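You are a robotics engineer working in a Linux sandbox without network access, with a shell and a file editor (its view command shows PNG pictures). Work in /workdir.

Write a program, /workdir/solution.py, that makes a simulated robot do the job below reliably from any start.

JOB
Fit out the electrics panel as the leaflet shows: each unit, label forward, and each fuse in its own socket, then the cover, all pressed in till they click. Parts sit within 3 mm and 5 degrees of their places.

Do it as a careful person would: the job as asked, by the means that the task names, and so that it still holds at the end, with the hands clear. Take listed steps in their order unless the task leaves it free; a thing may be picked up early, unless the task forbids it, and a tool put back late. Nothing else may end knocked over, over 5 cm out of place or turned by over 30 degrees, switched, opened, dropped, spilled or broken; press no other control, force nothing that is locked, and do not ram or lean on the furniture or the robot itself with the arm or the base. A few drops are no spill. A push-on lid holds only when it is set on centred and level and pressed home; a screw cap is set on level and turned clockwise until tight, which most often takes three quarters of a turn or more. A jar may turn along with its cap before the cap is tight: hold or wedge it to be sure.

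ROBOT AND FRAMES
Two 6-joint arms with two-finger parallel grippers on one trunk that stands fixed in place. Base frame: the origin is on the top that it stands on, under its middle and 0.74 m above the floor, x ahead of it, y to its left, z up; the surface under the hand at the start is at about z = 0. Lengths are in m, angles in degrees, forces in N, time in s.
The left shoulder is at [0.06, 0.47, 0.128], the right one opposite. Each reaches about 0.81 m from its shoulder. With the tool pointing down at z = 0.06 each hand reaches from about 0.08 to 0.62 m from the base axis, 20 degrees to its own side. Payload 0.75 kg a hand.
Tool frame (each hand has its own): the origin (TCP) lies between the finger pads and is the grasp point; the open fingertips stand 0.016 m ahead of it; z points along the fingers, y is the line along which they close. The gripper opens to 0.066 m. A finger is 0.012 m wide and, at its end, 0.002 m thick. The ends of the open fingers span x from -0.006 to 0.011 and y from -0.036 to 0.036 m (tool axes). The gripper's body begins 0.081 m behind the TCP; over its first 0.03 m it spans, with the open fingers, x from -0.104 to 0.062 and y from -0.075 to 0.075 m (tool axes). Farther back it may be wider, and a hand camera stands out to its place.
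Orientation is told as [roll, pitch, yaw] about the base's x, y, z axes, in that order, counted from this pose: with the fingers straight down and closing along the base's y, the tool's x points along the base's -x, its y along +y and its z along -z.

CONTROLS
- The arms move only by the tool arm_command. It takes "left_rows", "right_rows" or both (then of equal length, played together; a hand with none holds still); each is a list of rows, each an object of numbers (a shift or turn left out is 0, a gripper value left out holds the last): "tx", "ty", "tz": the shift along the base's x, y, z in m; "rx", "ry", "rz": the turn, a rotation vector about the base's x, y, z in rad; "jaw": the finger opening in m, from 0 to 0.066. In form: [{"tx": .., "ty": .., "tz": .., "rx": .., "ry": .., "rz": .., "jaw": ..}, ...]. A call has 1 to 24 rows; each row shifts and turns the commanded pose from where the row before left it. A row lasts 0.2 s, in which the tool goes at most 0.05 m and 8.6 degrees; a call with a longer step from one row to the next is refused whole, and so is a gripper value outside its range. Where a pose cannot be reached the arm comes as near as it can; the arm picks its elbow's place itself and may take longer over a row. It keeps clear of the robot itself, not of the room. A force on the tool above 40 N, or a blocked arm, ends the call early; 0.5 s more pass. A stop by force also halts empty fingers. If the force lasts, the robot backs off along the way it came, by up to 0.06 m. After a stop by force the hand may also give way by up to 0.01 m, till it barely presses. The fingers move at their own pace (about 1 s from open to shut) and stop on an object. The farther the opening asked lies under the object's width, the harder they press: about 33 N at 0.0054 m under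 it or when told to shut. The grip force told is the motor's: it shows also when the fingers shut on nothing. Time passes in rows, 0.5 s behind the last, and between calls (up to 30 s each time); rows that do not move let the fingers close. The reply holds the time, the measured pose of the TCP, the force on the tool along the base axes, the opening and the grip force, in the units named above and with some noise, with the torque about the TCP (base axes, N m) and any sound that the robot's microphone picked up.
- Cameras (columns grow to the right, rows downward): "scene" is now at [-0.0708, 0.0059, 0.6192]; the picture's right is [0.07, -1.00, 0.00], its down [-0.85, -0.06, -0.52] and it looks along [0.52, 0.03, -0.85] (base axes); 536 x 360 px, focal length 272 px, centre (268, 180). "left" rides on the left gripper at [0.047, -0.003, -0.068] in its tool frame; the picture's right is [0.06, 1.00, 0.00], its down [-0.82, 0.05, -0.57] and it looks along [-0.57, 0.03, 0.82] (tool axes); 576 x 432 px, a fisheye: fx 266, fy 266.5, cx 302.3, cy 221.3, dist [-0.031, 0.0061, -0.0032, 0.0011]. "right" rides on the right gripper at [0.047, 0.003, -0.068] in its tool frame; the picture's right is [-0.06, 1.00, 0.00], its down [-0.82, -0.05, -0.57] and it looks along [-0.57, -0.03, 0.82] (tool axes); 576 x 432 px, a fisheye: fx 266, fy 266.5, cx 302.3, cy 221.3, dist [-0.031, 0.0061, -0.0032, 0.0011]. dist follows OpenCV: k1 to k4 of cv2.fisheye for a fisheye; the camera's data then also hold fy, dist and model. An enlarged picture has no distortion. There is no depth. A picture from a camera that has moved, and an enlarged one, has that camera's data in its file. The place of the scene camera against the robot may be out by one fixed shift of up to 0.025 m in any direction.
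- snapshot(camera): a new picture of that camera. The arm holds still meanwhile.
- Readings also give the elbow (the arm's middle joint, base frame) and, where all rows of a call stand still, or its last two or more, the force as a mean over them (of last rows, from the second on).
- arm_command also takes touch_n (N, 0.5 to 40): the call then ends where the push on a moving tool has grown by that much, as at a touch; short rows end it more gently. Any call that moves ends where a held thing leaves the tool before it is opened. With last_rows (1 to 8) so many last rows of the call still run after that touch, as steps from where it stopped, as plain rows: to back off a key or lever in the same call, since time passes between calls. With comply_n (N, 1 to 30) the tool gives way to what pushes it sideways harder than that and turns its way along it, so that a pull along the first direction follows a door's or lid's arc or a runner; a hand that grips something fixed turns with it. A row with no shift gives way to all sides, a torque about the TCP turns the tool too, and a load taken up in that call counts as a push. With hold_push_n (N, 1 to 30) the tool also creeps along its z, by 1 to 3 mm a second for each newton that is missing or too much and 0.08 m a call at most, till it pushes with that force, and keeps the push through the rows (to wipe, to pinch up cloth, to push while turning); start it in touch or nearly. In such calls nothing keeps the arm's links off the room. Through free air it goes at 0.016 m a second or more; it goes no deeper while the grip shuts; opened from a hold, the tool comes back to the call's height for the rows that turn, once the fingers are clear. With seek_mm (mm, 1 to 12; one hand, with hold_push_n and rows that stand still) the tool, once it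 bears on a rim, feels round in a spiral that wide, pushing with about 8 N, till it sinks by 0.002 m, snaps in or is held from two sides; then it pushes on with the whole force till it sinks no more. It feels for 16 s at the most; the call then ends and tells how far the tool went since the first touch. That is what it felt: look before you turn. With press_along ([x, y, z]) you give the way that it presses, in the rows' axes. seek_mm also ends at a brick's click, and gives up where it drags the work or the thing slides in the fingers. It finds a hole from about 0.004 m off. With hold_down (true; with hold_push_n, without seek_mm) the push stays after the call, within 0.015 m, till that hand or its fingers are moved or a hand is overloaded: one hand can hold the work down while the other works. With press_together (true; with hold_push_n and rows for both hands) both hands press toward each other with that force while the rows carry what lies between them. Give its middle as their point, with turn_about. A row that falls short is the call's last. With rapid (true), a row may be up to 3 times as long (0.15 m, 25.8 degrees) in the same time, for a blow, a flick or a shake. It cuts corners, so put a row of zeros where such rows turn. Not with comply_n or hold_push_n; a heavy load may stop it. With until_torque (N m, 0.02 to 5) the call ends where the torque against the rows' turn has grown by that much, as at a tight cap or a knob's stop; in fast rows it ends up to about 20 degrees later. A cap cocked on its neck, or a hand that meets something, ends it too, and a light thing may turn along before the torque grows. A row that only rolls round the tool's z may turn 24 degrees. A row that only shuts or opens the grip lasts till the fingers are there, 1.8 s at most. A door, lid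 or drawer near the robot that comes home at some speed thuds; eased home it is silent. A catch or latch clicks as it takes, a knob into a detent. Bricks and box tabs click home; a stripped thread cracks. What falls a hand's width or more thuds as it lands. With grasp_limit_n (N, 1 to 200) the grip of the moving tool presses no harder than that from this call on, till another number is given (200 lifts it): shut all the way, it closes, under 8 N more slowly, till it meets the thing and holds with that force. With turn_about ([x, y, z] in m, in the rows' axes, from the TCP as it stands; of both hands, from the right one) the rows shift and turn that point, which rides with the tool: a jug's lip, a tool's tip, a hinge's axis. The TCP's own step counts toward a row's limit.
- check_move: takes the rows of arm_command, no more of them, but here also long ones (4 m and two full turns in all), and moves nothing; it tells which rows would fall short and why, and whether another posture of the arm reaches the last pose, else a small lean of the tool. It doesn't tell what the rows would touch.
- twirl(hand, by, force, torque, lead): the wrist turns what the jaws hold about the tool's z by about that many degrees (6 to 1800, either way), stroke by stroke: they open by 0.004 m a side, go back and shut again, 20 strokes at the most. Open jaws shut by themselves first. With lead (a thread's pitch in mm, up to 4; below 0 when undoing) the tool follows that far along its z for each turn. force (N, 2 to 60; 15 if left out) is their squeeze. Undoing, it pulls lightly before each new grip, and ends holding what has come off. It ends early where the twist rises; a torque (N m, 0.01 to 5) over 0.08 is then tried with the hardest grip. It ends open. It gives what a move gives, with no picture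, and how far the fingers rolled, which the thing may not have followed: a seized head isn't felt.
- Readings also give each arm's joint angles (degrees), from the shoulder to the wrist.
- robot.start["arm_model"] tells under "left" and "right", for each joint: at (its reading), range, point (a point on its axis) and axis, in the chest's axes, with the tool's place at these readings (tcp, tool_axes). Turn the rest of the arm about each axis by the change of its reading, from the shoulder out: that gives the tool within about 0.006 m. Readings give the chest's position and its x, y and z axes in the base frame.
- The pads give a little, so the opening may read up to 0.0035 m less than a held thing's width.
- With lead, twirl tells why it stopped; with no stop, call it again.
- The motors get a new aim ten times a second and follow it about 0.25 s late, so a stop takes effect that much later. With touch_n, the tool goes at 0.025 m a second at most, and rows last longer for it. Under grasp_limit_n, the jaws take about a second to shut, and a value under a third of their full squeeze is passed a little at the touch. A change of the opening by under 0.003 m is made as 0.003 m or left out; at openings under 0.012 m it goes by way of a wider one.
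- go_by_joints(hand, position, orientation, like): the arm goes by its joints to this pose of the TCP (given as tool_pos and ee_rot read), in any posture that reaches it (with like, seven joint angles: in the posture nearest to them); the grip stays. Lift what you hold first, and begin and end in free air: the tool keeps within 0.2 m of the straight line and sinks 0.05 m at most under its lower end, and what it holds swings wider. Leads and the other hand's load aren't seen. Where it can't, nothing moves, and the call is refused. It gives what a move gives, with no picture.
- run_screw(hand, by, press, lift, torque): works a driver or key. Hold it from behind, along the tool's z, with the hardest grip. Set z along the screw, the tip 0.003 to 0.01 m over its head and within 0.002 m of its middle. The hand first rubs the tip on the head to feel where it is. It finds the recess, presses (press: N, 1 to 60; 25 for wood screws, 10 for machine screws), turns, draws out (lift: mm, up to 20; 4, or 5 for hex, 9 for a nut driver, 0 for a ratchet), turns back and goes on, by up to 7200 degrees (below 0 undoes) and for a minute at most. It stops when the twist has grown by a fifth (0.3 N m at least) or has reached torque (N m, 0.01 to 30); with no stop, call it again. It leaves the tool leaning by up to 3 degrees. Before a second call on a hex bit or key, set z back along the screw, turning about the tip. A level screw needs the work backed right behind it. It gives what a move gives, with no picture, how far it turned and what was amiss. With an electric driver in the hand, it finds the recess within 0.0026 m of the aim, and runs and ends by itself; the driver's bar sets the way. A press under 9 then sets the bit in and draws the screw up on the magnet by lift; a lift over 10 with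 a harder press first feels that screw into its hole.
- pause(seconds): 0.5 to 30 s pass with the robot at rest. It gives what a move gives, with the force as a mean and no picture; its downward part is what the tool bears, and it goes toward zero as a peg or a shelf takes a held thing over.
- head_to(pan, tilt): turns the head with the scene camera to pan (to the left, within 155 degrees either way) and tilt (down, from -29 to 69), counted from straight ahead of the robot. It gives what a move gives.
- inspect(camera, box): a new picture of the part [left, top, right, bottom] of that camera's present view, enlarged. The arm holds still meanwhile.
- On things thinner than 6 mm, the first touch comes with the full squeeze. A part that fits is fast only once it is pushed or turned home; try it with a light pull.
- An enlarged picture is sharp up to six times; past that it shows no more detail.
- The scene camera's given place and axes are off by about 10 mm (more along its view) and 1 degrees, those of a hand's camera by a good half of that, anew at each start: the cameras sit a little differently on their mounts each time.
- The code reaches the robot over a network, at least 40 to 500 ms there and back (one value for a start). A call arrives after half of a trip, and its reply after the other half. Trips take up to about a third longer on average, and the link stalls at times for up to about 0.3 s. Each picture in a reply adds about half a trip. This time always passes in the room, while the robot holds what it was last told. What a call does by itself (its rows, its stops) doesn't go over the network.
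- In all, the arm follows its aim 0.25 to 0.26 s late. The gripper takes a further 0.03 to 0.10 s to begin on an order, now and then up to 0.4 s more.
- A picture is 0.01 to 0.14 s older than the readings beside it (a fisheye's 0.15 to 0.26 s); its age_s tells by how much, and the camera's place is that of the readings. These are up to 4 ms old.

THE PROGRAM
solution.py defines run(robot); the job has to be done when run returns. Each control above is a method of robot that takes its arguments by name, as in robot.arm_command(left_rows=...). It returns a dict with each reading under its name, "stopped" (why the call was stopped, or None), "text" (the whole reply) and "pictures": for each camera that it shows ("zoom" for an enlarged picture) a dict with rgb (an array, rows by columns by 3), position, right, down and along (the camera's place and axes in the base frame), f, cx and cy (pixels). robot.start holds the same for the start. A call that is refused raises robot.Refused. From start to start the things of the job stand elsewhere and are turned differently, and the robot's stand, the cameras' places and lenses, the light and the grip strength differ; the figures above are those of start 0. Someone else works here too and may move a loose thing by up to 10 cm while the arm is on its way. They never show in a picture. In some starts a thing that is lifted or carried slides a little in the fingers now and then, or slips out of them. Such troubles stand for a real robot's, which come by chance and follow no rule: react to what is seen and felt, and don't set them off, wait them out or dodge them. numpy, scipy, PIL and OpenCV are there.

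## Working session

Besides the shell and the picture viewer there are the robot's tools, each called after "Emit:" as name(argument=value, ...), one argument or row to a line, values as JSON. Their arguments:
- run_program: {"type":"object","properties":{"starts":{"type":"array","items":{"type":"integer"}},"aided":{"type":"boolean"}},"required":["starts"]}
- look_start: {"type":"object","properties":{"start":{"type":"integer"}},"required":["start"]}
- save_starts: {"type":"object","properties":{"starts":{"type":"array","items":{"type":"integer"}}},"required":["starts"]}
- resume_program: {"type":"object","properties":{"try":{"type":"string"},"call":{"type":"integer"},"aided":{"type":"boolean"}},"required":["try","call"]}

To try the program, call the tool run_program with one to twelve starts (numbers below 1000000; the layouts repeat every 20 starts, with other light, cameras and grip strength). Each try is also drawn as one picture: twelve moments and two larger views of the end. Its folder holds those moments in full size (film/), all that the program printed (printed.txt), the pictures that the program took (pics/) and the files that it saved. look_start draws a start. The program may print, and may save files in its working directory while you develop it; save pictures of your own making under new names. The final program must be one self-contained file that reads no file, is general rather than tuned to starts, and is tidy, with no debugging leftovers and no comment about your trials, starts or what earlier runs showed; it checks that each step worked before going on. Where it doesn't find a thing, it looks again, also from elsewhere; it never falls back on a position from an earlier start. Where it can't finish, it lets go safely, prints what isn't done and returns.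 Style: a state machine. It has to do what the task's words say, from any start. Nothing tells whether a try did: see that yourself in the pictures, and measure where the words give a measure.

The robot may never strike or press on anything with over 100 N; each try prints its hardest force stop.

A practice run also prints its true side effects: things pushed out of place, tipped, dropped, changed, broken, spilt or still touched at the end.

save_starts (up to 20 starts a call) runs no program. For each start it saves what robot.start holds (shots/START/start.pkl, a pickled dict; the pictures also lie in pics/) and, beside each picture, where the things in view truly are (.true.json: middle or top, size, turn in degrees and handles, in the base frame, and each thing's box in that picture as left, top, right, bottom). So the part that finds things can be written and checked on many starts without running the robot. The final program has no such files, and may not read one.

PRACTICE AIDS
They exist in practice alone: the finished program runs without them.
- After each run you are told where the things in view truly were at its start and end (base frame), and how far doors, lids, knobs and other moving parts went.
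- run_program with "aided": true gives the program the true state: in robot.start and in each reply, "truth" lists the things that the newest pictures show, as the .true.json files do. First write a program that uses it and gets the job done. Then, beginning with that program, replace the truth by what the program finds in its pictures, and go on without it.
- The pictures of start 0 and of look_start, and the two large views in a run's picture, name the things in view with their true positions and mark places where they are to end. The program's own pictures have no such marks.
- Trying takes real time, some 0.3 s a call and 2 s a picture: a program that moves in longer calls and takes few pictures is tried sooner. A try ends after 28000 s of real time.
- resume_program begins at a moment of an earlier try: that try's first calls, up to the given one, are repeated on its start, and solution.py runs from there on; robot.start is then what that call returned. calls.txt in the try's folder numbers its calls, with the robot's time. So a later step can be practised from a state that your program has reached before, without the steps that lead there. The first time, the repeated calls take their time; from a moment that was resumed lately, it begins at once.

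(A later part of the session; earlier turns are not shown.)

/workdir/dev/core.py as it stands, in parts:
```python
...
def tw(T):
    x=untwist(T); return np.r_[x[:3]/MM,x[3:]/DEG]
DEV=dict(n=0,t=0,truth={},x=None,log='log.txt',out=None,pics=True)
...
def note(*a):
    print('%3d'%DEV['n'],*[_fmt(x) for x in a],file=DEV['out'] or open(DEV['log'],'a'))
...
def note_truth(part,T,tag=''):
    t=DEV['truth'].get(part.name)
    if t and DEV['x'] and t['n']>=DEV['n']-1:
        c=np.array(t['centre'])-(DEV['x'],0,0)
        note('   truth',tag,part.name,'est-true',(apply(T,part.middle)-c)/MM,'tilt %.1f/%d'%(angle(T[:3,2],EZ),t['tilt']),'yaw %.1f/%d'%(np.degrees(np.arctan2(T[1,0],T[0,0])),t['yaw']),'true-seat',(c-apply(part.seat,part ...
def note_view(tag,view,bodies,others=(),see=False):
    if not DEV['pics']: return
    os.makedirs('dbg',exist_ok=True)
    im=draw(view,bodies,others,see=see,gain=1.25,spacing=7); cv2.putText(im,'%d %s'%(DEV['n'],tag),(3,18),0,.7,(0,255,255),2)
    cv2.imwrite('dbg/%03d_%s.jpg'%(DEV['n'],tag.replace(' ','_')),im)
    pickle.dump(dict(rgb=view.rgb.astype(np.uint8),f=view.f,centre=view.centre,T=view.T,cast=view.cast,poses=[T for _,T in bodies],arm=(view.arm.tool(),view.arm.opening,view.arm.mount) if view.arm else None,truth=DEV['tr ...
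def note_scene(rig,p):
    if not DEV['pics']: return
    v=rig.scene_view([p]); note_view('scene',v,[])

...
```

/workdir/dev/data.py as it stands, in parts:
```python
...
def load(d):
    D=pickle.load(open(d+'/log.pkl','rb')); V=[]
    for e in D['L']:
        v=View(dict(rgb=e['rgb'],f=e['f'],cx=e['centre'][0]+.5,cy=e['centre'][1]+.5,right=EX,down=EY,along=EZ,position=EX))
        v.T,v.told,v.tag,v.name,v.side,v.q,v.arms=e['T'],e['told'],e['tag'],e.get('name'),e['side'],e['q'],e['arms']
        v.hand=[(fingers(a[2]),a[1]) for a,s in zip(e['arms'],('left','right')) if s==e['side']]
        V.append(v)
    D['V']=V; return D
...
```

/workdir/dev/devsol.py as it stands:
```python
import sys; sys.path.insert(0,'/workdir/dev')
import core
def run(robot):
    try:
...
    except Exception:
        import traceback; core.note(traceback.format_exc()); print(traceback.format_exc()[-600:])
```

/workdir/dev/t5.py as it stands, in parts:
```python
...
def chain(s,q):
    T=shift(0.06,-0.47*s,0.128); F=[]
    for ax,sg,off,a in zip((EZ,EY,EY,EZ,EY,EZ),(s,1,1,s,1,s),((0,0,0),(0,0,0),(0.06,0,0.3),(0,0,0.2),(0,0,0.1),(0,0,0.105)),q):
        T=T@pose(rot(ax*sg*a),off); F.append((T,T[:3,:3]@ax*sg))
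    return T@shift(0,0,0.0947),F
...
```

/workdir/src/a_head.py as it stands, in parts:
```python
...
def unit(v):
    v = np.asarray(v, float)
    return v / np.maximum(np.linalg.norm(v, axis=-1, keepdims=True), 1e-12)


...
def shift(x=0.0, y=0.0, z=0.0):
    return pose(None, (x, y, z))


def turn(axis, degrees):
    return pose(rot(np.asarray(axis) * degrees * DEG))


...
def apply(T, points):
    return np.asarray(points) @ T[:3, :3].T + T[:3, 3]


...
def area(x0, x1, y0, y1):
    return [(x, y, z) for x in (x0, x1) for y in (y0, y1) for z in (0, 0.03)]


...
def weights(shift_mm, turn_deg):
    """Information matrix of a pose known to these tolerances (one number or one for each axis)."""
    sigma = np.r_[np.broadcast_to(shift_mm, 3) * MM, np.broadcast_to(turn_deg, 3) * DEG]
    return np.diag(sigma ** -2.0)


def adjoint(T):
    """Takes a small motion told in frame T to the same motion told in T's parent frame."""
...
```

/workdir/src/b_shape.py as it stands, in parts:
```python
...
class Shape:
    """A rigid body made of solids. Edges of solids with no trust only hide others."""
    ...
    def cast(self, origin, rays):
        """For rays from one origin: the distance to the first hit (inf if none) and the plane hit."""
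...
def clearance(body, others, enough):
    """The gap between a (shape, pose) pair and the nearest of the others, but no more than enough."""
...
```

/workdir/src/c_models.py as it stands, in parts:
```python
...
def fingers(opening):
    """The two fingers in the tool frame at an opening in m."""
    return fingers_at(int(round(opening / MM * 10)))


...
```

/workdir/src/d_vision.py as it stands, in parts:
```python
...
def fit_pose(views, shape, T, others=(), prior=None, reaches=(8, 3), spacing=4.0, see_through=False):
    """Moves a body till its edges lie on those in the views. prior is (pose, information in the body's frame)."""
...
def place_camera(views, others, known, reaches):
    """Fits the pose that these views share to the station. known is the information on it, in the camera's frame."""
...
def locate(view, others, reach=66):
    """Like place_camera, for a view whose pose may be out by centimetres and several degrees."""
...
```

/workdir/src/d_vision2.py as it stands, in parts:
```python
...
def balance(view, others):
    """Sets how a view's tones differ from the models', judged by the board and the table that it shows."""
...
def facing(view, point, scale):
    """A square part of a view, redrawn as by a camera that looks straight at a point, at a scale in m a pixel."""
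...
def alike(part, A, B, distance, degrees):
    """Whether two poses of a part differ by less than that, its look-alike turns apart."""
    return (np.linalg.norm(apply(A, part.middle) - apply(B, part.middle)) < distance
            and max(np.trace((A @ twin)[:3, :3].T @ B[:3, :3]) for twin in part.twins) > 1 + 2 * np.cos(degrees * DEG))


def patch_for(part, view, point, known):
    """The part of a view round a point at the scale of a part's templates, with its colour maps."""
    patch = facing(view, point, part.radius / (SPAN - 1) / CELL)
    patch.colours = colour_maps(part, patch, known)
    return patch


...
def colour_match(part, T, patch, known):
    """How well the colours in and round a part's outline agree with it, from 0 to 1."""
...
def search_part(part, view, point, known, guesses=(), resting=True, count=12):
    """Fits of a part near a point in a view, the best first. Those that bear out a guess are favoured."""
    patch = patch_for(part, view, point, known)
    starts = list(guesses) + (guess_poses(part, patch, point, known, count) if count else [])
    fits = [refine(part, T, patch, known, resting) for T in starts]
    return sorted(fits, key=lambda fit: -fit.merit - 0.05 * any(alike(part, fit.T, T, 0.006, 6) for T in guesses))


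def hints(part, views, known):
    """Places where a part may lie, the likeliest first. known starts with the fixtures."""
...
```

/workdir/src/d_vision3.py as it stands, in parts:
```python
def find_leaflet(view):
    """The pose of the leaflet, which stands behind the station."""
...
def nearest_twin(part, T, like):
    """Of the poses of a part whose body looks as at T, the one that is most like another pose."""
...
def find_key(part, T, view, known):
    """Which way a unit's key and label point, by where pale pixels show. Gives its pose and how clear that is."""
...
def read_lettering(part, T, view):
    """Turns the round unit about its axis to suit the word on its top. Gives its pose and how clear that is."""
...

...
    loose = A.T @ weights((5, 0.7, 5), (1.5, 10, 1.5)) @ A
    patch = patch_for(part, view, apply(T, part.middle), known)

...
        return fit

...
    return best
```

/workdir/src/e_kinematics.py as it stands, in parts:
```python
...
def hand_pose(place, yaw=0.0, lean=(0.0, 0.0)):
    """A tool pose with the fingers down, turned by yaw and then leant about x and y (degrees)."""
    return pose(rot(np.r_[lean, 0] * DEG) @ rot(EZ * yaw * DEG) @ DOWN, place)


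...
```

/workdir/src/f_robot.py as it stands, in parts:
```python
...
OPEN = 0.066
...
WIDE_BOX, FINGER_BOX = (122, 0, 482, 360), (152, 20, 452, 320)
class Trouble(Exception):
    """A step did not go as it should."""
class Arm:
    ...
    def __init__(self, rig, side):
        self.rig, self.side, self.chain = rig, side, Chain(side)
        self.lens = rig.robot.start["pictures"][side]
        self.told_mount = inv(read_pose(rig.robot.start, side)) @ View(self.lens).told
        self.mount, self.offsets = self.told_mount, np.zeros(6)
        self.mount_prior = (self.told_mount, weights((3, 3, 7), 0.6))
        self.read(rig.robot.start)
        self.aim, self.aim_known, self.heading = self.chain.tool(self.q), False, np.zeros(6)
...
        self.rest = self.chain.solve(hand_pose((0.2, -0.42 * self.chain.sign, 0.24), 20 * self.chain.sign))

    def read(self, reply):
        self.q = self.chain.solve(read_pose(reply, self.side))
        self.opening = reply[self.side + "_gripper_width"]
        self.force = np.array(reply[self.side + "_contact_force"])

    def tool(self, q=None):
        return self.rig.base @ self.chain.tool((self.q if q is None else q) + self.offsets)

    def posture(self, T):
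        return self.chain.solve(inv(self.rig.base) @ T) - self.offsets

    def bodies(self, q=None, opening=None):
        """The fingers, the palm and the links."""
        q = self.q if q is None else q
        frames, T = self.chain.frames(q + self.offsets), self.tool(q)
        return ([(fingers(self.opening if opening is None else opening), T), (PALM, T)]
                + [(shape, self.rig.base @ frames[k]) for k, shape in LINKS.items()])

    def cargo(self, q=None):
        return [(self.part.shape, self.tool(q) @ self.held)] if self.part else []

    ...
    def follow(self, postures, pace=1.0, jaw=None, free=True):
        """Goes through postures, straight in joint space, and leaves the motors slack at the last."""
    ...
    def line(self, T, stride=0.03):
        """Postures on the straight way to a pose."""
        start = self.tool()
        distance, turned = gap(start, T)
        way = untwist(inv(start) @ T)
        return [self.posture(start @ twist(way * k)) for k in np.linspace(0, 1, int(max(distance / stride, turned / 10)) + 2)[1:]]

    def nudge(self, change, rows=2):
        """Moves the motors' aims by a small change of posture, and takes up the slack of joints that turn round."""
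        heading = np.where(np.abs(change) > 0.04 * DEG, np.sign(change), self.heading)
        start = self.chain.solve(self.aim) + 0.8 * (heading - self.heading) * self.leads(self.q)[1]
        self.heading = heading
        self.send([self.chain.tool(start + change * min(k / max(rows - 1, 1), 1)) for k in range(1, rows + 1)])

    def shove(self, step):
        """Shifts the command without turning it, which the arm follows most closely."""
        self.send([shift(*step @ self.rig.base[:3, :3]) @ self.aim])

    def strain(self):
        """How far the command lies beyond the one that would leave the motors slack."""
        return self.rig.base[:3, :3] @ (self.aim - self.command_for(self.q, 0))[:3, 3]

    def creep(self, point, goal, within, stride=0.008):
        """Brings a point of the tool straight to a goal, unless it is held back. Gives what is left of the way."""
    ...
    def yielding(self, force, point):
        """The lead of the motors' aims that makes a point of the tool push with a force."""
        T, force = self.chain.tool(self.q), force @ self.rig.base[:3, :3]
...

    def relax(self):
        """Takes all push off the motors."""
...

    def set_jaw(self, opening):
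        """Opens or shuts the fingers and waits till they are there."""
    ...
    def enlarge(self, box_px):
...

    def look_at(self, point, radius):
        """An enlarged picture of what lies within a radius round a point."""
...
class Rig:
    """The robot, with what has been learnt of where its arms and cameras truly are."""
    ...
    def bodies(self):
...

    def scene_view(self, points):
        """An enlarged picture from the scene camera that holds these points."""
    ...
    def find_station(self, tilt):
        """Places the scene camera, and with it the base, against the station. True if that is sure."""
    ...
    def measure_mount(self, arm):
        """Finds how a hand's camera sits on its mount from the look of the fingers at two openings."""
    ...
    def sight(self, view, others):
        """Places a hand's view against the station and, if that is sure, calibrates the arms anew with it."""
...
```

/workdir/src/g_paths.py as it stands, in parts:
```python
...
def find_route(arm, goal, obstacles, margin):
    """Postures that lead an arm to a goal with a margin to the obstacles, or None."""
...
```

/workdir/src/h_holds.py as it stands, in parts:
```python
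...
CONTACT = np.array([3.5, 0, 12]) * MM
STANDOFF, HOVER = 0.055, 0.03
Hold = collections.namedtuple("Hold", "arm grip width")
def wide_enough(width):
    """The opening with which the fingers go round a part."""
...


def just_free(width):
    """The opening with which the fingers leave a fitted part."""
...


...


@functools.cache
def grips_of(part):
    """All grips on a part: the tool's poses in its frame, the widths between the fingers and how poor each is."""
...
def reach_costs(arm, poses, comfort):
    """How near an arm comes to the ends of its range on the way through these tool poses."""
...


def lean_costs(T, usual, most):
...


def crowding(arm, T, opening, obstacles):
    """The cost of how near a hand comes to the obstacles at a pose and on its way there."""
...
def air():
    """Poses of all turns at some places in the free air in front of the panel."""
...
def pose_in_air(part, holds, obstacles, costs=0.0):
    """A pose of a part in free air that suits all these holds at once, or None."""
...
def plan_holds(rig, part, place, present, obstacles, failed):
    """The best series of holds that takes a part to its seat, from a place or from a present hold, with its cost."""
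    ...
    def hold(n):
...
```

```bash
cd /workdir; cat > src/i_job.py <<'EOF'


# ---------------------------------------------------------------- the job

State = enum.Enum("State", "SET_UP CHOOSE FIND SEARCH PICK INSPECT HAND_OVER INSERT CHECK PRESS PUT_DOWN RECOVER FINISH DONE")
SURE, LIKELY = 1.05, 0.65
ATTEMPTS, ATTEMPTS_IN_HAND = 8, 4
FINGERTIP = np.array([3.5, 0, 16]) * MM


class Job:
    """The state machine. Each state is a method of the same name that returns the next state."""

    def __init__(self, robot):
        self.rig, self.room = Rig(robot), []
        self.todo, self.fitted, self.put_off, self.part = list(PARTS), [], [], None
        self.places, self.refuted = {}, []
        self.holds, self.failed = [], []
        self.attempts, self.attempts_in_hand, self.presses = 0, 0, 0
        self.calibrated, self.key_known, self.in_socket = False, False, False

    def run(self, state=State.SET_UP):
        while state is not State.DONE:
            note_state(self, state)
            try:
                state = getattr(self, state.name.lower())()
            except (Trouble, self.rig.robot.Refused) as trouble:
                print(f"{state.name.lower()}: {trouble}")
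                note("TROUBLE", trouble)
                self.attempts += 1
                self.attempts_in_hand += 1
                state = State.RECOVER if self.attempts < 2 * ATTEMPTS else State.DONE
        missing = [part.name for part in PARTS if part not in self.fitted]
        print("Not done: " + ", ".join(missing) if missing else "All parts are in.")

    # ---- what is where

    @property
    def holder(self):
        return next((arm for arm in self.rig.arms if arm.part), None)

    def things(self, without=None):
        """The room and the parts in it."""
        return self.room + [(part.shape, T) for part, T in self.places.items() if part is not without]

    def known(self, view, without):
        """All that may show in a view, but for one part."""
        arms = [arm.bodies()[:1] if arm is view.arm else arm.bodies() for arm in self.rig.arms]
        things = self.room + [(part.shape, T) for part, T in self.places.items() if part is not without and not part.clear]
        return things + arms[0] + arms[1]

    # ---- moving

    def travel(self, arm, q, jaw=None):
        other = self.rig.other(arm)
        for margin in (0.018, 0.008):
            route = find_route(arm, q, self.things() + other.bodies() + other.cargo(), margin)
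            if route:
                return arm.follow(route, 0.7 if arm.part else 1.0, jaw)
        raise Trouble(f"no way for the {arm.side} arm")

    def park(self, *arms):
        for arm in arms:
            if np.abs(arm.q - arm.rest).max() > 5 * DEG:
                self.travel(arm, arm.rest)

    def point_camera(self, arm, target, yaw, lean, distance):
        """Brings a hand's camera to a distance from a target. The figures are those for the left hand."""
        side = -arm.chain.sign
        T = hand_pose((0, 0, 0), yaw * side, np.multiply(lean, (side, 1)))
        T[:3, 3] = np.multiply(target, (1, side, 1)) - apply(T @ arm.told_mount, distance * unit((0, -0.28, 1)))
        self.travel(arm, np.clip(arm.posture(T), JOINT_LOW, JOINT_HIGH), OPEN)

    def withdraw(self, arm, opening):
        """Lets go and draws the fingers back."""
        arm.relax()
        arm.set_jaw(min(opening, OPEN))
        arm.part = None
        arm.follow(arm.line(arm.tool() @ shift(z=-STANDOFF), 0.012), 0.6)
        arm.engaged = False

    def lift(self, arm):
        arm.follow(arm.line(shift(z=0.045) @ arm.tool(), 0.012), 0.5)
        arm.engaged = False

    # ---- looking

    def calibrate_arm(self, arm):
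        looks = (((0, 0.03, 0.04), 0, (0, 0), 0.22), ((0, 0.02, 0.04), -80, (-15, 0), 0.17), ((-0.01, 0, 0.04), 60, (-20, -10), 0.17),
                 ((0, 0, 0.04), -20, (-25, 20), 0.2), ((-0.02, 0.2, 0.02), -100, (0, 0), 0.22))
        sightings = 0
        for look in looks:
            self.point_camera(arm, *look)
            if look is looks[0]:
                self.rig.measure_mount(arm)
            sightings += self.rig.sight(arm.enlarge(WIDE_BOX), arm.bodies()[:1])
        self.park(arm)
        if sightings < 3:
            raise Trouble(f"the {arm.side} camera doesn't find the panel")

    def zoom_on(self, part, point, guesses, cast, arm=None):
        """The best fit of a part in an enlarged picture of a point, from the scene camera or from an arm's."""
        view = arm.look_at(point, 2.4 * part.radius) if arm else self.rig.scene_view([point])
        view.cast, known = cast, self.known(view, part)
        fit = search_part(part, view, point, known, guesses)[0]
        if np.linalg.norm(apply(fit.T, part.middle) - point) > 0.4 * part.radius:
            fit = search_part(part, view, apply(fit.T, part.middle), known, [fit.T])[0]
        fit.merit -= 0.25 * self.doubts(part, apply(fit.T, part.middle))
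        note("zoom", part.name, fit.merit, apply(fit.T, part.middle) / MM)
        note_truth(part, fit.T)
        note_view("zoom", facing(view, apply(fit.T, part.middle), part.radius / 70), [(part.shape, fit.T)], known, part.clear)
        return fit

    def doubts(self, part, point):
        """How often a part was not at a place where it seemed to be."""
        return sum(other is part and np.linalg.norm(point - wrong) < part.radius for other, wrong in self.refuted)

    def try_hints(self, part, views, count, arm=None):
        """Fits of a part at the places in some views where it may lie."""
        spots = [p for p in hints(part, views, self.known(views[0], part)) if -0.32 < p[0] < 0.26 and abs(p[1]) < 0.46]
        fits = []
        for point in sorted(spots[:count], key=lambda p: self.doubts(part, p)):
            fits.append(self.zoom_on(part, point, [], views[0].cast, arm))
            if fits[-1].merit > SURE:
                break
        return fits

    def adopt(self, part, fits):
        """Takes the best of some fits as a part's place, if it is likely."""
        best = max(fits, key=lambda fit: fit.merit, default=None)
        if best and best.merit > LIKELY:
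            self.places[part] = best.T @ part.flip if part.clear and best.T[2, 2] < -0.5 else best.T

    def survey(self, parts):
        """Finds loose parts with the scene camera: first where they were last seen, then wherever one may lie."""
        overview = self.rig.scene_view(area(-0.24, 0.22, -0.38, 0.38))
        balance(overview, self.known(overview, None)[2:])
        tiles = []
        for part in parts:
            last, known = self.places.pop(part, None), self.known(overview, part)
            glances = [(search_part(part, overview, apply(T, part.middle), known, [T], count=0)[0], T)
                       for T in [last] * (last is not None) + part.stands]
            note("overview", part.name, [f.merit for f, _ in glances])
            if last is not None and part is not self.part and glances[0][0].merit > 0.75 and alike(part, glances[0][0].T, last, 0.006, 20):
                self.places[part] = last
                continue
            fits = [self.zoom_on(part, apply(T, part.middle), [T], overview.cast) for _, T in sorted(glances, key=lambda g: -g[0].merit)[:1]]
            if not fits or fits[0].merit < SURE - 0.15:
                tiles = tiles or [self.rig.scene_view(area(x, x + 0.26, y, y + 0.44)) for x in (-0.28, -0.04) for y in (-0.42, -0.02)]
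                for tile in tiles:
                    tile.cast = overview.cast
                fits += self.try_hints(part, tiles, 8 if part is self.part else 4)
            self.adopt(part, fits)

    def look_for(self, arm, expected, resting, count=12):
        """The pose of the part near an expected one as an arm's camera sees it, or None."""
        part, point = self.part, apply(expected, self.part.middle)
        view = arm.look_at(point, 1.9 * part.radius)
        known = self.known(view, part)
        balance(view, known[2:])
        fit = search_part(part, view, point, known, [expected], resting, count)[0]
        T = nearest_twin(part, fit.T, expected)
        note("look", arm.side, fit.merit, fit.score, tw(inv(expected) @ T))
        note_truth(part, T)
        note_view("look", view, [(part.shape, T)], known, part.clear)
        return T if fit.merit > LIKELY - 0.1 else None

    def measure_hold(self, arm):
        """Finds anew how the part sits between the fingers."""
        part = self.part
        if not gripping(arm.opening, self.holds[0].width):
            raise Trouble(f"the {part.name} has left the fingers")
        T = arm.tool() @ arm.held
        view = arm.look_at(apply(T, part.middle), 1.3 * part.radius)
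        fit = fit_held(part, view, self.known(view, part))
        T = nearest_twin(part, fit.T, T)
        if part.round:
            turned, margin = read_lettering(part, T, view)
            if margin > 0.2:
                T, self.key_known = turned, True
        note("hold", arm.side, fit.score, fit.merit, fit.count, arm.opening / MM, tw(inv(arm.tool()) @ T @ inv(arm.held)))
        note_truth(part, T)
        note_view("hold", view, [(part.shape, T), arm.bodies()[0]], (), part.clear)
        arm.held = inv(arm.tool()) @ T

    def read_key(self, arm):
        """Shows a unit's plug to the scene camera to see which way its key and label point."""
        part, eye = self.part, self.rig.scene_pose[:3, 3]
        towards = np.einsum("nji,nj->ni", air()[:, :3, :3], unit(eye - air()[:, :3, 3]))
        costs = np.where(towards[:, 2] < -0.5, 6 * (1 + towards[:, 2]), np.inf)
        hand = Shape(fingers(arm.opening).solids + PALM.solids)
        for corner in itertools.product((-0.012, 0.012), (-0.012, 0.012), [0.002]):
            costs[np.isfinite(hand.cast(apply(arm.held, corner), towards @ arm.held[:3, :3].T)[0])] += 4
        for _ in range(4):
            T = pose_in_air(part, [self.holds[0]._replace(grip=inv(arm.held))], self.things() + self.rig.other(arm).bodies(), costs)
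            if T is None:
                break
            self.travel(arm, arm.posture(T @ inv(arm.held)))
            self.measure_hold(arm)
            T = arm.tool() @ arm.held
            view = self.rig.scene_view([apply(T, part.middle)])
            known = self.known(view, part)
            fits = [fit for fit in search_part(part, view, apply(T, part.middle), known, [T], False) if alike(part, fit.T, T, 0.015, 20)]
            if fits:
                seen, margin = find_key(part, fits[0].T, view, known)
                note("show", fits[0].merit, margin, tw(inv(T) @ seen))
                note_truth(part, seen)
                note_view("show", facing(view, apply(T, part.middle), part.radius / 100), [(part.shape, seen)], known)
                if margin > 0.12:
                    arm.held = inv(arm.tool()) @ (T if not part.round else nearest_twin(part, T, seen))
                    arm.held = inv(arm.tool()) @ nearest_twin(part, T, seen)
                    self.key_known = True
                    return
            costs[towards @ unit(apply(inv(T), eye)) > np.cos(25 * DEG)] = np.inf
        raise Trouble(f"the key of the {part.name} doesn't show")

    def sight_seat(self, arm):
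        """Where the part's seat lies by an arm's own readings, from a picture of the panel."""
        view = arm.enlarge(WIDE_BOX)
        others = [(part.shape, T) for part, T in self.places.items() if not part.clear] + arm.bodies()[:1] + arm.cargo()
        fit = place_camera([view], others, weights(3, 1), (14, 8, 4, 2))
        if fit.score < 0.45:
            fit = max(fit, locate(view, others), key=lambda f: f.score)
        note("seat", fit.score, fit.count, tw(inv(self.part.seat) @ view.T @ inv(fit.T) @ self.part.seat))
        if fit.score < 0.35:
            raise Trouble("the panel doesn't show")
        return view.T @ inv(fit.T) @ self.part.seat

    # ---- handling

    def plan(self):
        """Chooses the holds for the part, from where it lies or is held."""
        part, arm = self.part, self.holder
        options = []
        for twin in part.twins[:1] if part.keyed else part.twins:
            place = arm.tool() @ arm.held @ twin if arm else self.places[part] @ twin
            present = arm and Hold(arm, inv(arm.held @ twin), self.holds[0].width)
            cost, holds = plan_holds(self.rig, part, place, present, self.things(part), self.failed)
            options.append((cost + gap(place, part.seat)[1] / 120, holds, twin))
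        _, holds, twin = min(options, key=lambda option: option[0])
        if not holds:
            raise Trouble(f"no way to hold the {part.name}")
        self.holds = holds
        if arm:
            arm.held = arm.held @ twin
        else:
            self.places[part] = self.places[part] @ twin

    def grasp(self, hold, T, resting):
        """From the standoff, brings a hand onto the part at T and shuts it. Gives the part's pose in the hand."""
        arm, grip, width = hold
        self.failed.append(hold)
        arm.engaged = True
        arm.follow(arm.line(T @ grip @ shift(z=-0.032)), jaw=max(wide_enough(width), 0.04))
        seen = self.look_for(arm, T, resting, 0)
        if seen is None or not alike(self.part, seen, T, 0.008, 12):
            raise Trouble(f"the {self.part.name} isn't where it was")
        if gap(arm.tool(), seen @ grip)[1] > 1.5:
            arm.follow(arm.line(seen @ grip @ shift(z=-0.026)))
        arm.set_jaw(wide_enough(width))
        if arm.creep(CONTACT, apply(seen @ grip, CONTACT), 0.0006) > 0.0035:
            raise Trouble(f"something is in the way of the {arm.side} hand")
        arm.relax()
        arm.set_jaw(0)
        note("grasp", arm.side, arm.opening / MM, width / MM, tw(inv(seen @ grip) @ arm.tool()))
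        if not gripping(arm.opening, width):
            raise Trouble(f"the fingers missed the {self.part.name}")
        self.failed.pop()
        held = inv(arm.tool()) @ seen
        return shift(y=-apply(held, apply(grip, CONTACT))[1]) @ held

    def align(self, arm):
        """Brings the part to just over its socket. Gives its seat by the arm's readings, or None if the part has slid."""
        part, planned = self.part, arm.held
        self.travel(arm, arm.posture(part.seat @ shift(z=part.travel + HOVER) @ inv(arm.held)))
        for height in (0.011, 0.018, 0.011, 0.018, None):
            self.measure_hold(arm)
            if not alike(part, arm.held, planned, 0.005, 6):
                return None
            seat = self.sight_seat(arm)
            note("align", tw(inv(seat) @ arm.tool() @ arm.held))
            distance, turned = gap(arm.tool() @ arm.held, seat @ shift(z=part.travel))
            if height is None or (distance < 0.024 and turned < 0.9):
                break
            arm.follow(arm.line(seat @ shift(z=part.travel + height) @ inv(arm.held)), 0.6)
        arm.engaged = True
        arm.creep(arm.held[:3, 3], apply(seat, EZ * (part.travel + 0.006)), 0.001, 0.003)
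        self.measure_hold(arm)
        return self.sight_seat(arm)

    def lower(self, arm, point, goal, rim):
        """Lowers a point of the tool toward a goal till it is held back, and keeps it centred while above a rim."""
        waited = 0
        for _ in range(45):
            miss = goal - apply(arm.tool(), point)
            over = -miss[2] - rim
            note("   lower", -miss / MM, arm.strain() / MM, arm.force)
            if miss[2] > -0.001 or arm.strain()[2] < -0.007 or self.rig.clicked:
                break
            wait = over > 0.0003 and np.abs(miss[:2]).max() > 0.0002 + 0.08 * over and waited < 16
            waited += wait
            arm.shove(np.r_[0.9 * miss[:2] * (over > 0.0003), -0.0002 if wait else -0.0012 if over > 0 else -0.002])

    def push(self, arm, point, goal, rim):
        """Presses harder and harder till the part clicks home. Gives how far the point stays above its goal."""
        start, level, force = arm.tool(), arm.q, 0
        for strength in (3, 6, 9, 12, 15, 18, 21, 24, 27, 30):
            height = apply(arm.tool(), point)[2] - goal[2]
            note("   push", force, (apply(arm.tool(), point) - goal) / MM, arm.force, gap(arm.tool(), start)[1])
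            if self.rig.clicked or arm.force[2] > 33 or (force >= 9 and height > rim - 0.0015):
                break
            deeper = arm.posture(shift(z=apply(arm.tool(), point)[2] - apply(start, point)[2]) @ start)
            arm.nudge(deeper - level + arm.yielding((force - strength) * EZ, point))
            force, level = strength, deeper
        return apply(arm.tool(), point)[2] - goal[2]

    # ---- states

    def set_up(self):
        rig = self.rig
        for arm in rig.arms:
            arm.follow([arm.rest])
        if not any(rig.find_station(tilt) for tilt in (50, 56, 44)):
            raise Trouble("the panel isn't in sight")
        self.room = FIXTURES + [(LEAFLET, find_leaflet(rig.scene))] + [(shape, rig.base) for shape in TRUNK]
        note("leaflet", tw(self.room[-4][1]))
        for arm in rig.arms:
            self.calibrate_arm(arm)
        self.room[-len(TRUNK):] = [(shape, rig.base) for shape in TRUNK]
        self.calibrated = True
        return State.CHOOSE

    def choose(self):
        if self.part and self.part not in self.fitted + self.put_off:
            self.put_off.append(self.part)
            self.todo.insert(max(len(self.todo) - 1, 0), self.part)
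        if not self.todo or (self.todo[0].clear and any(part.stands and part not in self.fitted for part in PARTS)):
            return State.FINISH
        self.part, self.attempts, self.failed, self.in_socket = self.todo.pop(0), 0, [], False
        return State.FIND

    def find(self):
        self.park(*self.rig.arms)
        self.survey([self.part] + self.todo)
        return State.PICK if self.part in self.places else State.SEARCH

    def search(self):
        """Looks over the whole station with the hands' cameras."""
        fits = []
        for arm in self.rig.arms:
            for target, yaw in (((-0.08, 0.1, 0), -60), ((0.09, 0.1, 0), -60), ((0.06, 0.3, 0), -30), ((-0.1, 0.3, 0), -60)):
                if all(fit.merit < SURE for fit in fits):
                    self.point_camera(arm, target, yaw, (0, 0), 0.27)
                    view = arm.enlarge(WIDE_BOX)
                    balance(view, self.known(view, self.part)[2:])
                    fits += self.try_hints(self.part, [view], 3, arm)
            self.park(arm)
        self.adopt(self.part, fits)
        if self.part not in self.places:
            self.attempts += ATTEMPTS // 3
            raise Trouble(f"the {self.part.name} isn't in sight")
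        return State.PICK

    def pick(self):
        part = self.part
        for _ in range(3):
            self.plan()
            arm, grip, _ = self.holds[0]
            expected = self.places[part]
            self.park(self.rig.other(arm))
            self.travel(arm, arm.posture(expected @ grip @ shift(z=-STANDOFF - 0.015)), OPEN)
            seen = self.look_for(arm, expected, True)
            if seen is None:
                self.refuted.append((part, apply(self.places.pop(part), part.middle)))
                raise Trouble(f"the {part.name} isn't where it seemed to be")
            self.places[part] = seen
            if alike(part, seen, expected, 0.008, 8):
                break
        arm.held = self.grasp(self.holds[0], seen, True)
        arm.part, self.key_known, self.attempts_in_hand, self.refuted = part, not part.keyed, 0, []
        del self.places[part]
        self.lift(arm)
        return State.INSPECT

    def inspect(self):
        arm = self.holder
        self.measure_hold(arm)
        if not self.key_known:
            self.park(self.rig.other(arm))
            self.read_key(arm)
        self.plan()
        return State.INSERT if len(self.holds) == 1 else State.HAND_OVER

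    def hand_over(self):
        part, (giver, grip, width), hold = self.part, *self.holds[:2]
        taker = hold.arm
        self.park(taker)
        meeting = pose_in_air(part, self.holds[:2], self.things())
        if meeting is None:
            raise Trouble("the hands can't meet")
        self.travel(giver, giver.posture(meeting @ grip))
        self.measure_hold(giver)
        if not alike(part, giver.held, inv(grip), 0.003, 5):
            return State.INSPECT
        expected = giver.tool() @ giver.held
        self.travel(taker, taker.posture(expected @ hold.grip @ shift(z=-STANDOFF - 0.015)), OPEN)
        seen = self.look_for(taker, expected, False)
        if seen is None or not alike(part, seen, expected, 0.02, 15):
            self.failed.append(hold)
            raise Trouble(f"the {taker.side} camera doesn't find the {part.name}")
        taker.held = self.grasp(hold, seen, False)
        taker.part, taker.engaged, giver.part, giver.engaged = part, False, None, True
        self.holds = self.holds[1:]
        self.withdraw(giver, width + 0.02)
        self.park(giver)
        return State.INSPECT

    def insert(self):
        part, arm = self.part, self.holder
        self.park(self.rig.other(arm))
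        seat = self.align(arm)
        if seat is None:
            return State.INSPECT
        note("align", tw(inv(seat) @ arm.tool() @ arm.held))
        self.rig.clicked, self.presses = False, 0
        self.lower(arm, arm.held[:3, 3], seat[:3, 3], part.travel)
        left = self.push(arm, arm.held[:3, 3], seat[:3, 3], part.travel)
        note_scene(self.rig, part.seat[:3, 3])
        note_truth(part, arm.tool() @ arm.held)
        if not self.rig.clicked and left > 0.6 * part.travel:
            raise Trouble(f"the {part.name} missed its socket")
        self.in_socket, self.places[part] = True, part.seat
        self.withdraw(arm, just_free(self.holds[0].width))
        return State.CHECK

    def check(self):
        part, arm = self.part, self.holds[0].arm
        arm.set_jaw(OPEN)
        seat = self.sight_seat(arm)
        view = arm.look_at(apply(seat, part.middle), 1.5 * part.radius)
        view.T = part.seat @ inv(seat) @ view.T
        known = self.known(view, part)
        fit = fit_pose([view], part.shape, part.seat, known, (part.seat, weights((1, 1, 4), 2)), (24, 12, 6, 3), 5.0, part.clear)
        distance, turned = gap(fit.T, part.seat)
        note("check", self.rig.clicked, fit.score, tw(inv(part.seat) @ fit.T))
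        note_truth(part, fit.T)
        note_view("check", view, [(part.shape, fit.T)], known, part.clear)
        if (self.rig.clicked or self.presses) and fit.score > 0.2 and distance < 0.003 and turned < 5:
            self.fitted.append(part)
            return State.CHOOSE
        if self.presses < 2 and turned < 10:
            return State.PRESS
        self.in_socket = False
        raise Trouble(f"the {part.name} doesn't sit right")

    def press(self):
        """Pushes a part that stands in its socket home with the shut fingertips."""
        part, arm = self.part, self.holds[0].arm
        self.presses += 1
        top = EZ * part.shape.high[2]
        poses = np.array([hand_pose(apply(part.seat, top), yaw, (lean, 0)) @ shift(*-FINGERTIP)
                          for yaw in range(0, 360, 15) for lean in (0, 15 * arm.chain.sign)])
        costs = reach_costs(arm, [poses, shift(z=HOVER) @ poses], 15) + lean_costs(poses, 25, 50) + np.abs(arm.posture(poses) - arm.q).mean(1)
        T = poses[np.argmin([cost + crowding(arm, T, 0, self.things(part)) for T, cost in zip(poses, costs)])]
        self.travel(arm, arm.posture(shift(z=part.travel + 0.015) @ T))
        goal = apply(self.sight_seat(arm), top)
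        arm.set_jaw(0)
        arm.engaged = True
        self.lower(arm, FINGERTIP, goal, 0.6 * part.travel)
        self.push(arm, FINGERTIP, goal, np.inf)
        self.withdraw(arm, 0)
        return State.CHECK

    def put_down(self):
        """Lays the held part on a free spot of the board."""
        part, arm = self.part, self.holder
        obstacles, grip = self.things() + self.rig.other(arm).bodies(), inv(arm.held)
        sides = [turn(EX, 90 * k) for k in range(4)] + [turn(EY, 90), turn(EY, -90)]
        poses = np.array([shift(x, y, (BOARD_TOP + 1.5) * MM - apply(side, part.shape.corners - part.middle)[:, 2].min())
                          @ turn(EZ, yaw) @ side @ shift(*-part.middle) for side in sides for yaw in range(0, 360, 30)
                          for x in np.arange(-0.09, 0.1, 0.03) for y in np.arange(-0.25, 0.26, 0.025) if abs(y) > 0.14])
        costs = reach_costs(arm, [poses @ grip, poses @ grip @ shift(z=-STANDOFF)], 15) + lean_costs(poses @ grip, 40, 85)
        for T in poses[np.argsort(costs)[:np.isfinite(costs).sum()]]:
            if clearance((part.shape, T), obstacles[2:], 0.015) >= 0.015 and np.isfinite(crowding(arm, T @ grip, OPEN, obstacles)):
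                self.travel(arm, arm.posture(shift(z=0.04) @ T @ grip))
                arm.engaged = True
                arm.creep(apply(arm.held, part.middle), apply(T, part.middle), 0.002)
                self.places[part] = T
                break
        else:
            self.park(self.rig.other(arm))
            self.travel(arm, arm.posture(hand_pose((-0.05, -0.22 * arm.chain.sign, 0.09))))
        self.withdraw(arm, wide_enough(self.holds[0].width))
        return State.RECOVER

    def recover(self):
        """Gets the hands clear, and takes up the work at the step that suits how things stand."""
        if self.holder and (self.holder.engaged and self.rig.clicked and gap(self.holder.cargo()[0][1], self.part.seat)[0] < 0.008):
            self.in_socket, self.places[self.part] = True, self.part.seat
        for arm in sorted(self.rig.arms, key=lambda arm: bool(arm.part)):
            if arm.part and (self.in_socket or not gripping(arm.opening, self.holds[0].width)):
                arm.part = None
            if arm.engaged and arm.part:
                arm.relax()
                self.lift(arm)
            elif arm.engaged:
                self.withdraw(arm, max(arm.opening + 0.01, 0.013))
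        if not self.calibrated:
            return State.SET_UP if self.attempts < 3 else State.DONE
        if self.holder:
            return State.INSPECT if self.attempts < ATTEMPTS and self.attempts_in_hand < ATTEMPTS_IN_HAND else State.PUT_DOWN
        if self.attempts >= ATTEMPTS or self.part in self.fitted:
            return State.CHOOSE
        return State.CHECK if self.in_socket else State.FIND

    def finish(self):
        self.park(*self.rig.arms)
        return State.DONE


def run(robot):
    Job(robot).run()
EOF
python - <<'EOF'
def sub(f,a,b,n=1):
    s=open(f).read(); assert a in s,(f,a); open(f,'w').write(s.replace(a,b) if n==0 else s.replace(a,b,n))
sub('/workdir/src/i_job.py','''                    arm.held = inv(arm.tool()) @ (T if not part.round else nearest_twin(part, T, seen))
''','')
sub('/workdir/src/h_holds.py','''@functools.cache
def grips_of''','''def gripping(opening, width):
    """Whether an opening is that of fingers shut on a part of this width."""
    return max(width - 0.005, 0.0008) < opening < width + 0.003


@functools.cache
def grips_of''')
open('/workdir/src/d_vision3.py','a').write('''

def fit_held(part, view, known):
    """Fits the part that a view's own hand holds. It may have slid or swung between the fingers."""
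    arm = view.arm
    T, A = arm.tool() @ arm.held, adjoint(arm.held)
    loose = A.T @ weights((5, 0.7, 5), (1.5, 10, 1.5)) @ A
    patch = patch_for(part, view, apply(T, part.middle), known)

    def fitted(start, reaches):
        fit = fit_pose([view], part.shape, start, known, (start, loose), reaches, 5.0, part.clear)
        fit.merit = fit.score + colour_match(part, fit.T, patch, known)
        return fit

    best = fitted(T, (12, 6, 3))
    if best.merit < 0.7 * arm.hold_merit or not alike(part, best.T, T, 0.001, 2):
        pinch = arm.tool() @ shift(*CONTACT)
        slides = [shift(x, 0, z) for x, z in ((0, 0), (0.005, 0), (-0.005, 0), (0, 0.005), (0, -0.005))]
        slides += [turn(EY, a) for a in (-30, -15, 15, 30)]
        best = max([best] + [fitted(pinch @ slide @ inv(pinch) @ T, (30, 15, 8, 4, 3)) for slide in slides], key=lambda fit: fit.merit)
        note("   slid?", best.merit, arm.hold_merit)
    arm.hold_merit = best.merit
    return best
''')
sub('/workdir/src/f_robot.py',"self.part, self.held, self.engaged = None, None, False","self.part, self.held, self.hold_merit, self.engaged = None, None, 0.0, False")
sub('/workdir/src/i_job.py',"        self.failed.pop()\n","        self.failed.pop()\n        arm.hold_merit = np.inf\n")
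open('/workdir/dev/core.py','a').write('''
def _table():
    t={'part%d'%k:p for k,p in enumerate(PARTS)}
    t.update({'shape%d'%k:s for k,s in enumerate([b[0] for b in FIXTURES]+[LEAFLET]+TRUNK)}); return t
def note_state(job,state):
    note('=====',state.name,job.part and job.part.name,DEV['t'],'real %d'%(time.time()-DEV.setdefault('t0',time.time())))
    if DEV['out']: return
    os.makedirs('ckpt',exist_ok=True)
    ids={id(v):k for k,v in _table().items()}; ids[id(job.rig.robot)]='robot'
    job.rig.scene and job.rig.scene.maps.clear()
    class P(pickle.Pickler):
        def persistent_id(s,o): return ids.get(id(o))
    sc=job.rig.scene
    if sc: sc.rgb=sc.smooth=None
    lens=[a.lens for a in job.rig.arms]
    for a in job.rig.arms: a.lens=dict(a.lens,rgb=np.zeros(a.lens['rgb'].shape[:2]+(0,)))
    with open('ckpt/%03d.pkl'%DEV['n'],'wb') as f: P(f).dump((job,state.name,{k:DEV[k] for k in ('n','x','truth')}))
def load_job(path,robot):
    t=dict(_table(),robot=robot)
    class U(pickle.Unpickler):
        def persistent_load(s,k): return t[k]
    job,state,d=U(open(path,'rb')).load(); DEV.update(d); return job,State[state]
''')
open('/workdir/dev/devsol.py','w').write('''import sys; sys.path.insert(0,'/workdir/dev')
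import core
def run(robot):
    try:
        cfg={}; exec(open('/workdir/tmp/cfg.py').read(),vars(core),cfg)
        if cfg.get('resume'): job,state=core.load_job('/workdir/runs/'+cfg['resume'],robot)
        else: job,state=core.Job(robot),core.State.SET_UP
        if 'edit' in cfg: state=cfg['edit'](job,state) or state
        job.run(state)
    except Exception:
        import traceback; core.note(traceback.format_exc()); print(traceback.format_exc()[-600:])
''')
EOF
cp dev/devsol.py solution.py
cat > tmp/cfg.py <<'EOF'
def edit(job,state):
    job.todo=job.todo[4:]
EOF
export OMP_NUM_THREADS=1; python -c "
import sys; sys.path.insert(0,'dev'); import core"; python -m pyflakes --version
```

```text
python3.13: No module named pyflakes
```

Emit:
run_program(
  starts=[0],
  aided=true,
)

```text
start 0: the program ran to its end; ended at 1181 s after 528 calls; force stops 1, the hardest at 46 N; side effects: none; picture: runs/018_start0/film.png
truly, at the start (base frame, m): ignition unit middle [0.422, -0.261, 0.026], turned 123.0 degrees; voltage regulator middle [0.215, -0.098, 0.026], turned 97.0 degrees; starter relay middle [0.207, 0.067, 0.028], turned -159.0 degrees; flasher relay middle [0.282, -0.262, 0.029], turned 155.0 degrees; red fuse middle [0.264, -0.16, 0.029], turned -90.0 degrees; blue fuse middle [0.329, 0.165, 0.029], turned -90.0 degrees; yellow fuse middle [0.264, -0.205, 0.029], turned -90.0 degrees; fuse cover middle [0.241, 0.252, 0.026], turned -76.0 degrees; electrics panel middle [0.345, 0.0, 0.034], turned -90.0 degrees; electrics board middle [0.344, 0.0, 0.014], turned -90.0 degrees; electrics leaflet middle [0.611, -0.107, 0.133], turned -90.0 degrees
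truly, at the end (base frame, m): ignition unit middle [0.422, -0.261, 0.026], turned 123.0 degrees; voltage regulator middle [0.215, -0.098, 0.026], turned 97.0 degrees; starter relay middle [0.207, 0.067, 0.028], turned -159.0 degrees; flasher relay middle [0.279, -0.261, 0.029], turned 155.0 degrees; red fuse middle [0.322, -0.01, 0.056], turned -91.0 degrees; blue fuse middle [0.329, 0.165, 0.029], turned -90.0 degrees; yellow fuse middle [0.322, -0.062, 0.055], turned -91.0 degrees; fuse cover middle [0.242, 0.252, 0.026], turned -79.0 degrees
pick: something is in the way of the right hand
pick: something is in the way of the right hand
pick: something is in the way of the right hand
pick: something is in the way of the right hand
pick: something is in the way of the right hand
pick: something is in the way of the right hand
pick: something is in the way of the right hand
pick: something is in the way of the left hand
pick: something is in the way of the left hand
pick: the left arm was stopped: stopped in row 13 (left hand): the force on the tool passed its limit at 46 N (the readings are from after the stop); the commanded pose is now the measured one
pick: the blue fuse isn't where it was
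pick: the blue fuse isn't where it was
pick: the fingers missed the blue fuse
pick: something is in the way of the left hand
pick: something is in the way of the left hand
pick: something is in the way of the right hand
pick: something is in the way of the left hand
pick: something is in the way of the left hand
pick: something is in the way of the left hand
pick: the blue fuse isn't where it was
pick: something is in the way of the left hand
pick: the blue fuse isn't where it was
pick: the blue fuse isn't where it was
pick: something is in the way of the left hand
Not done: ignition unit, voltage regulator, starter relay, flasher relay, blue fuse, fuse cover
```

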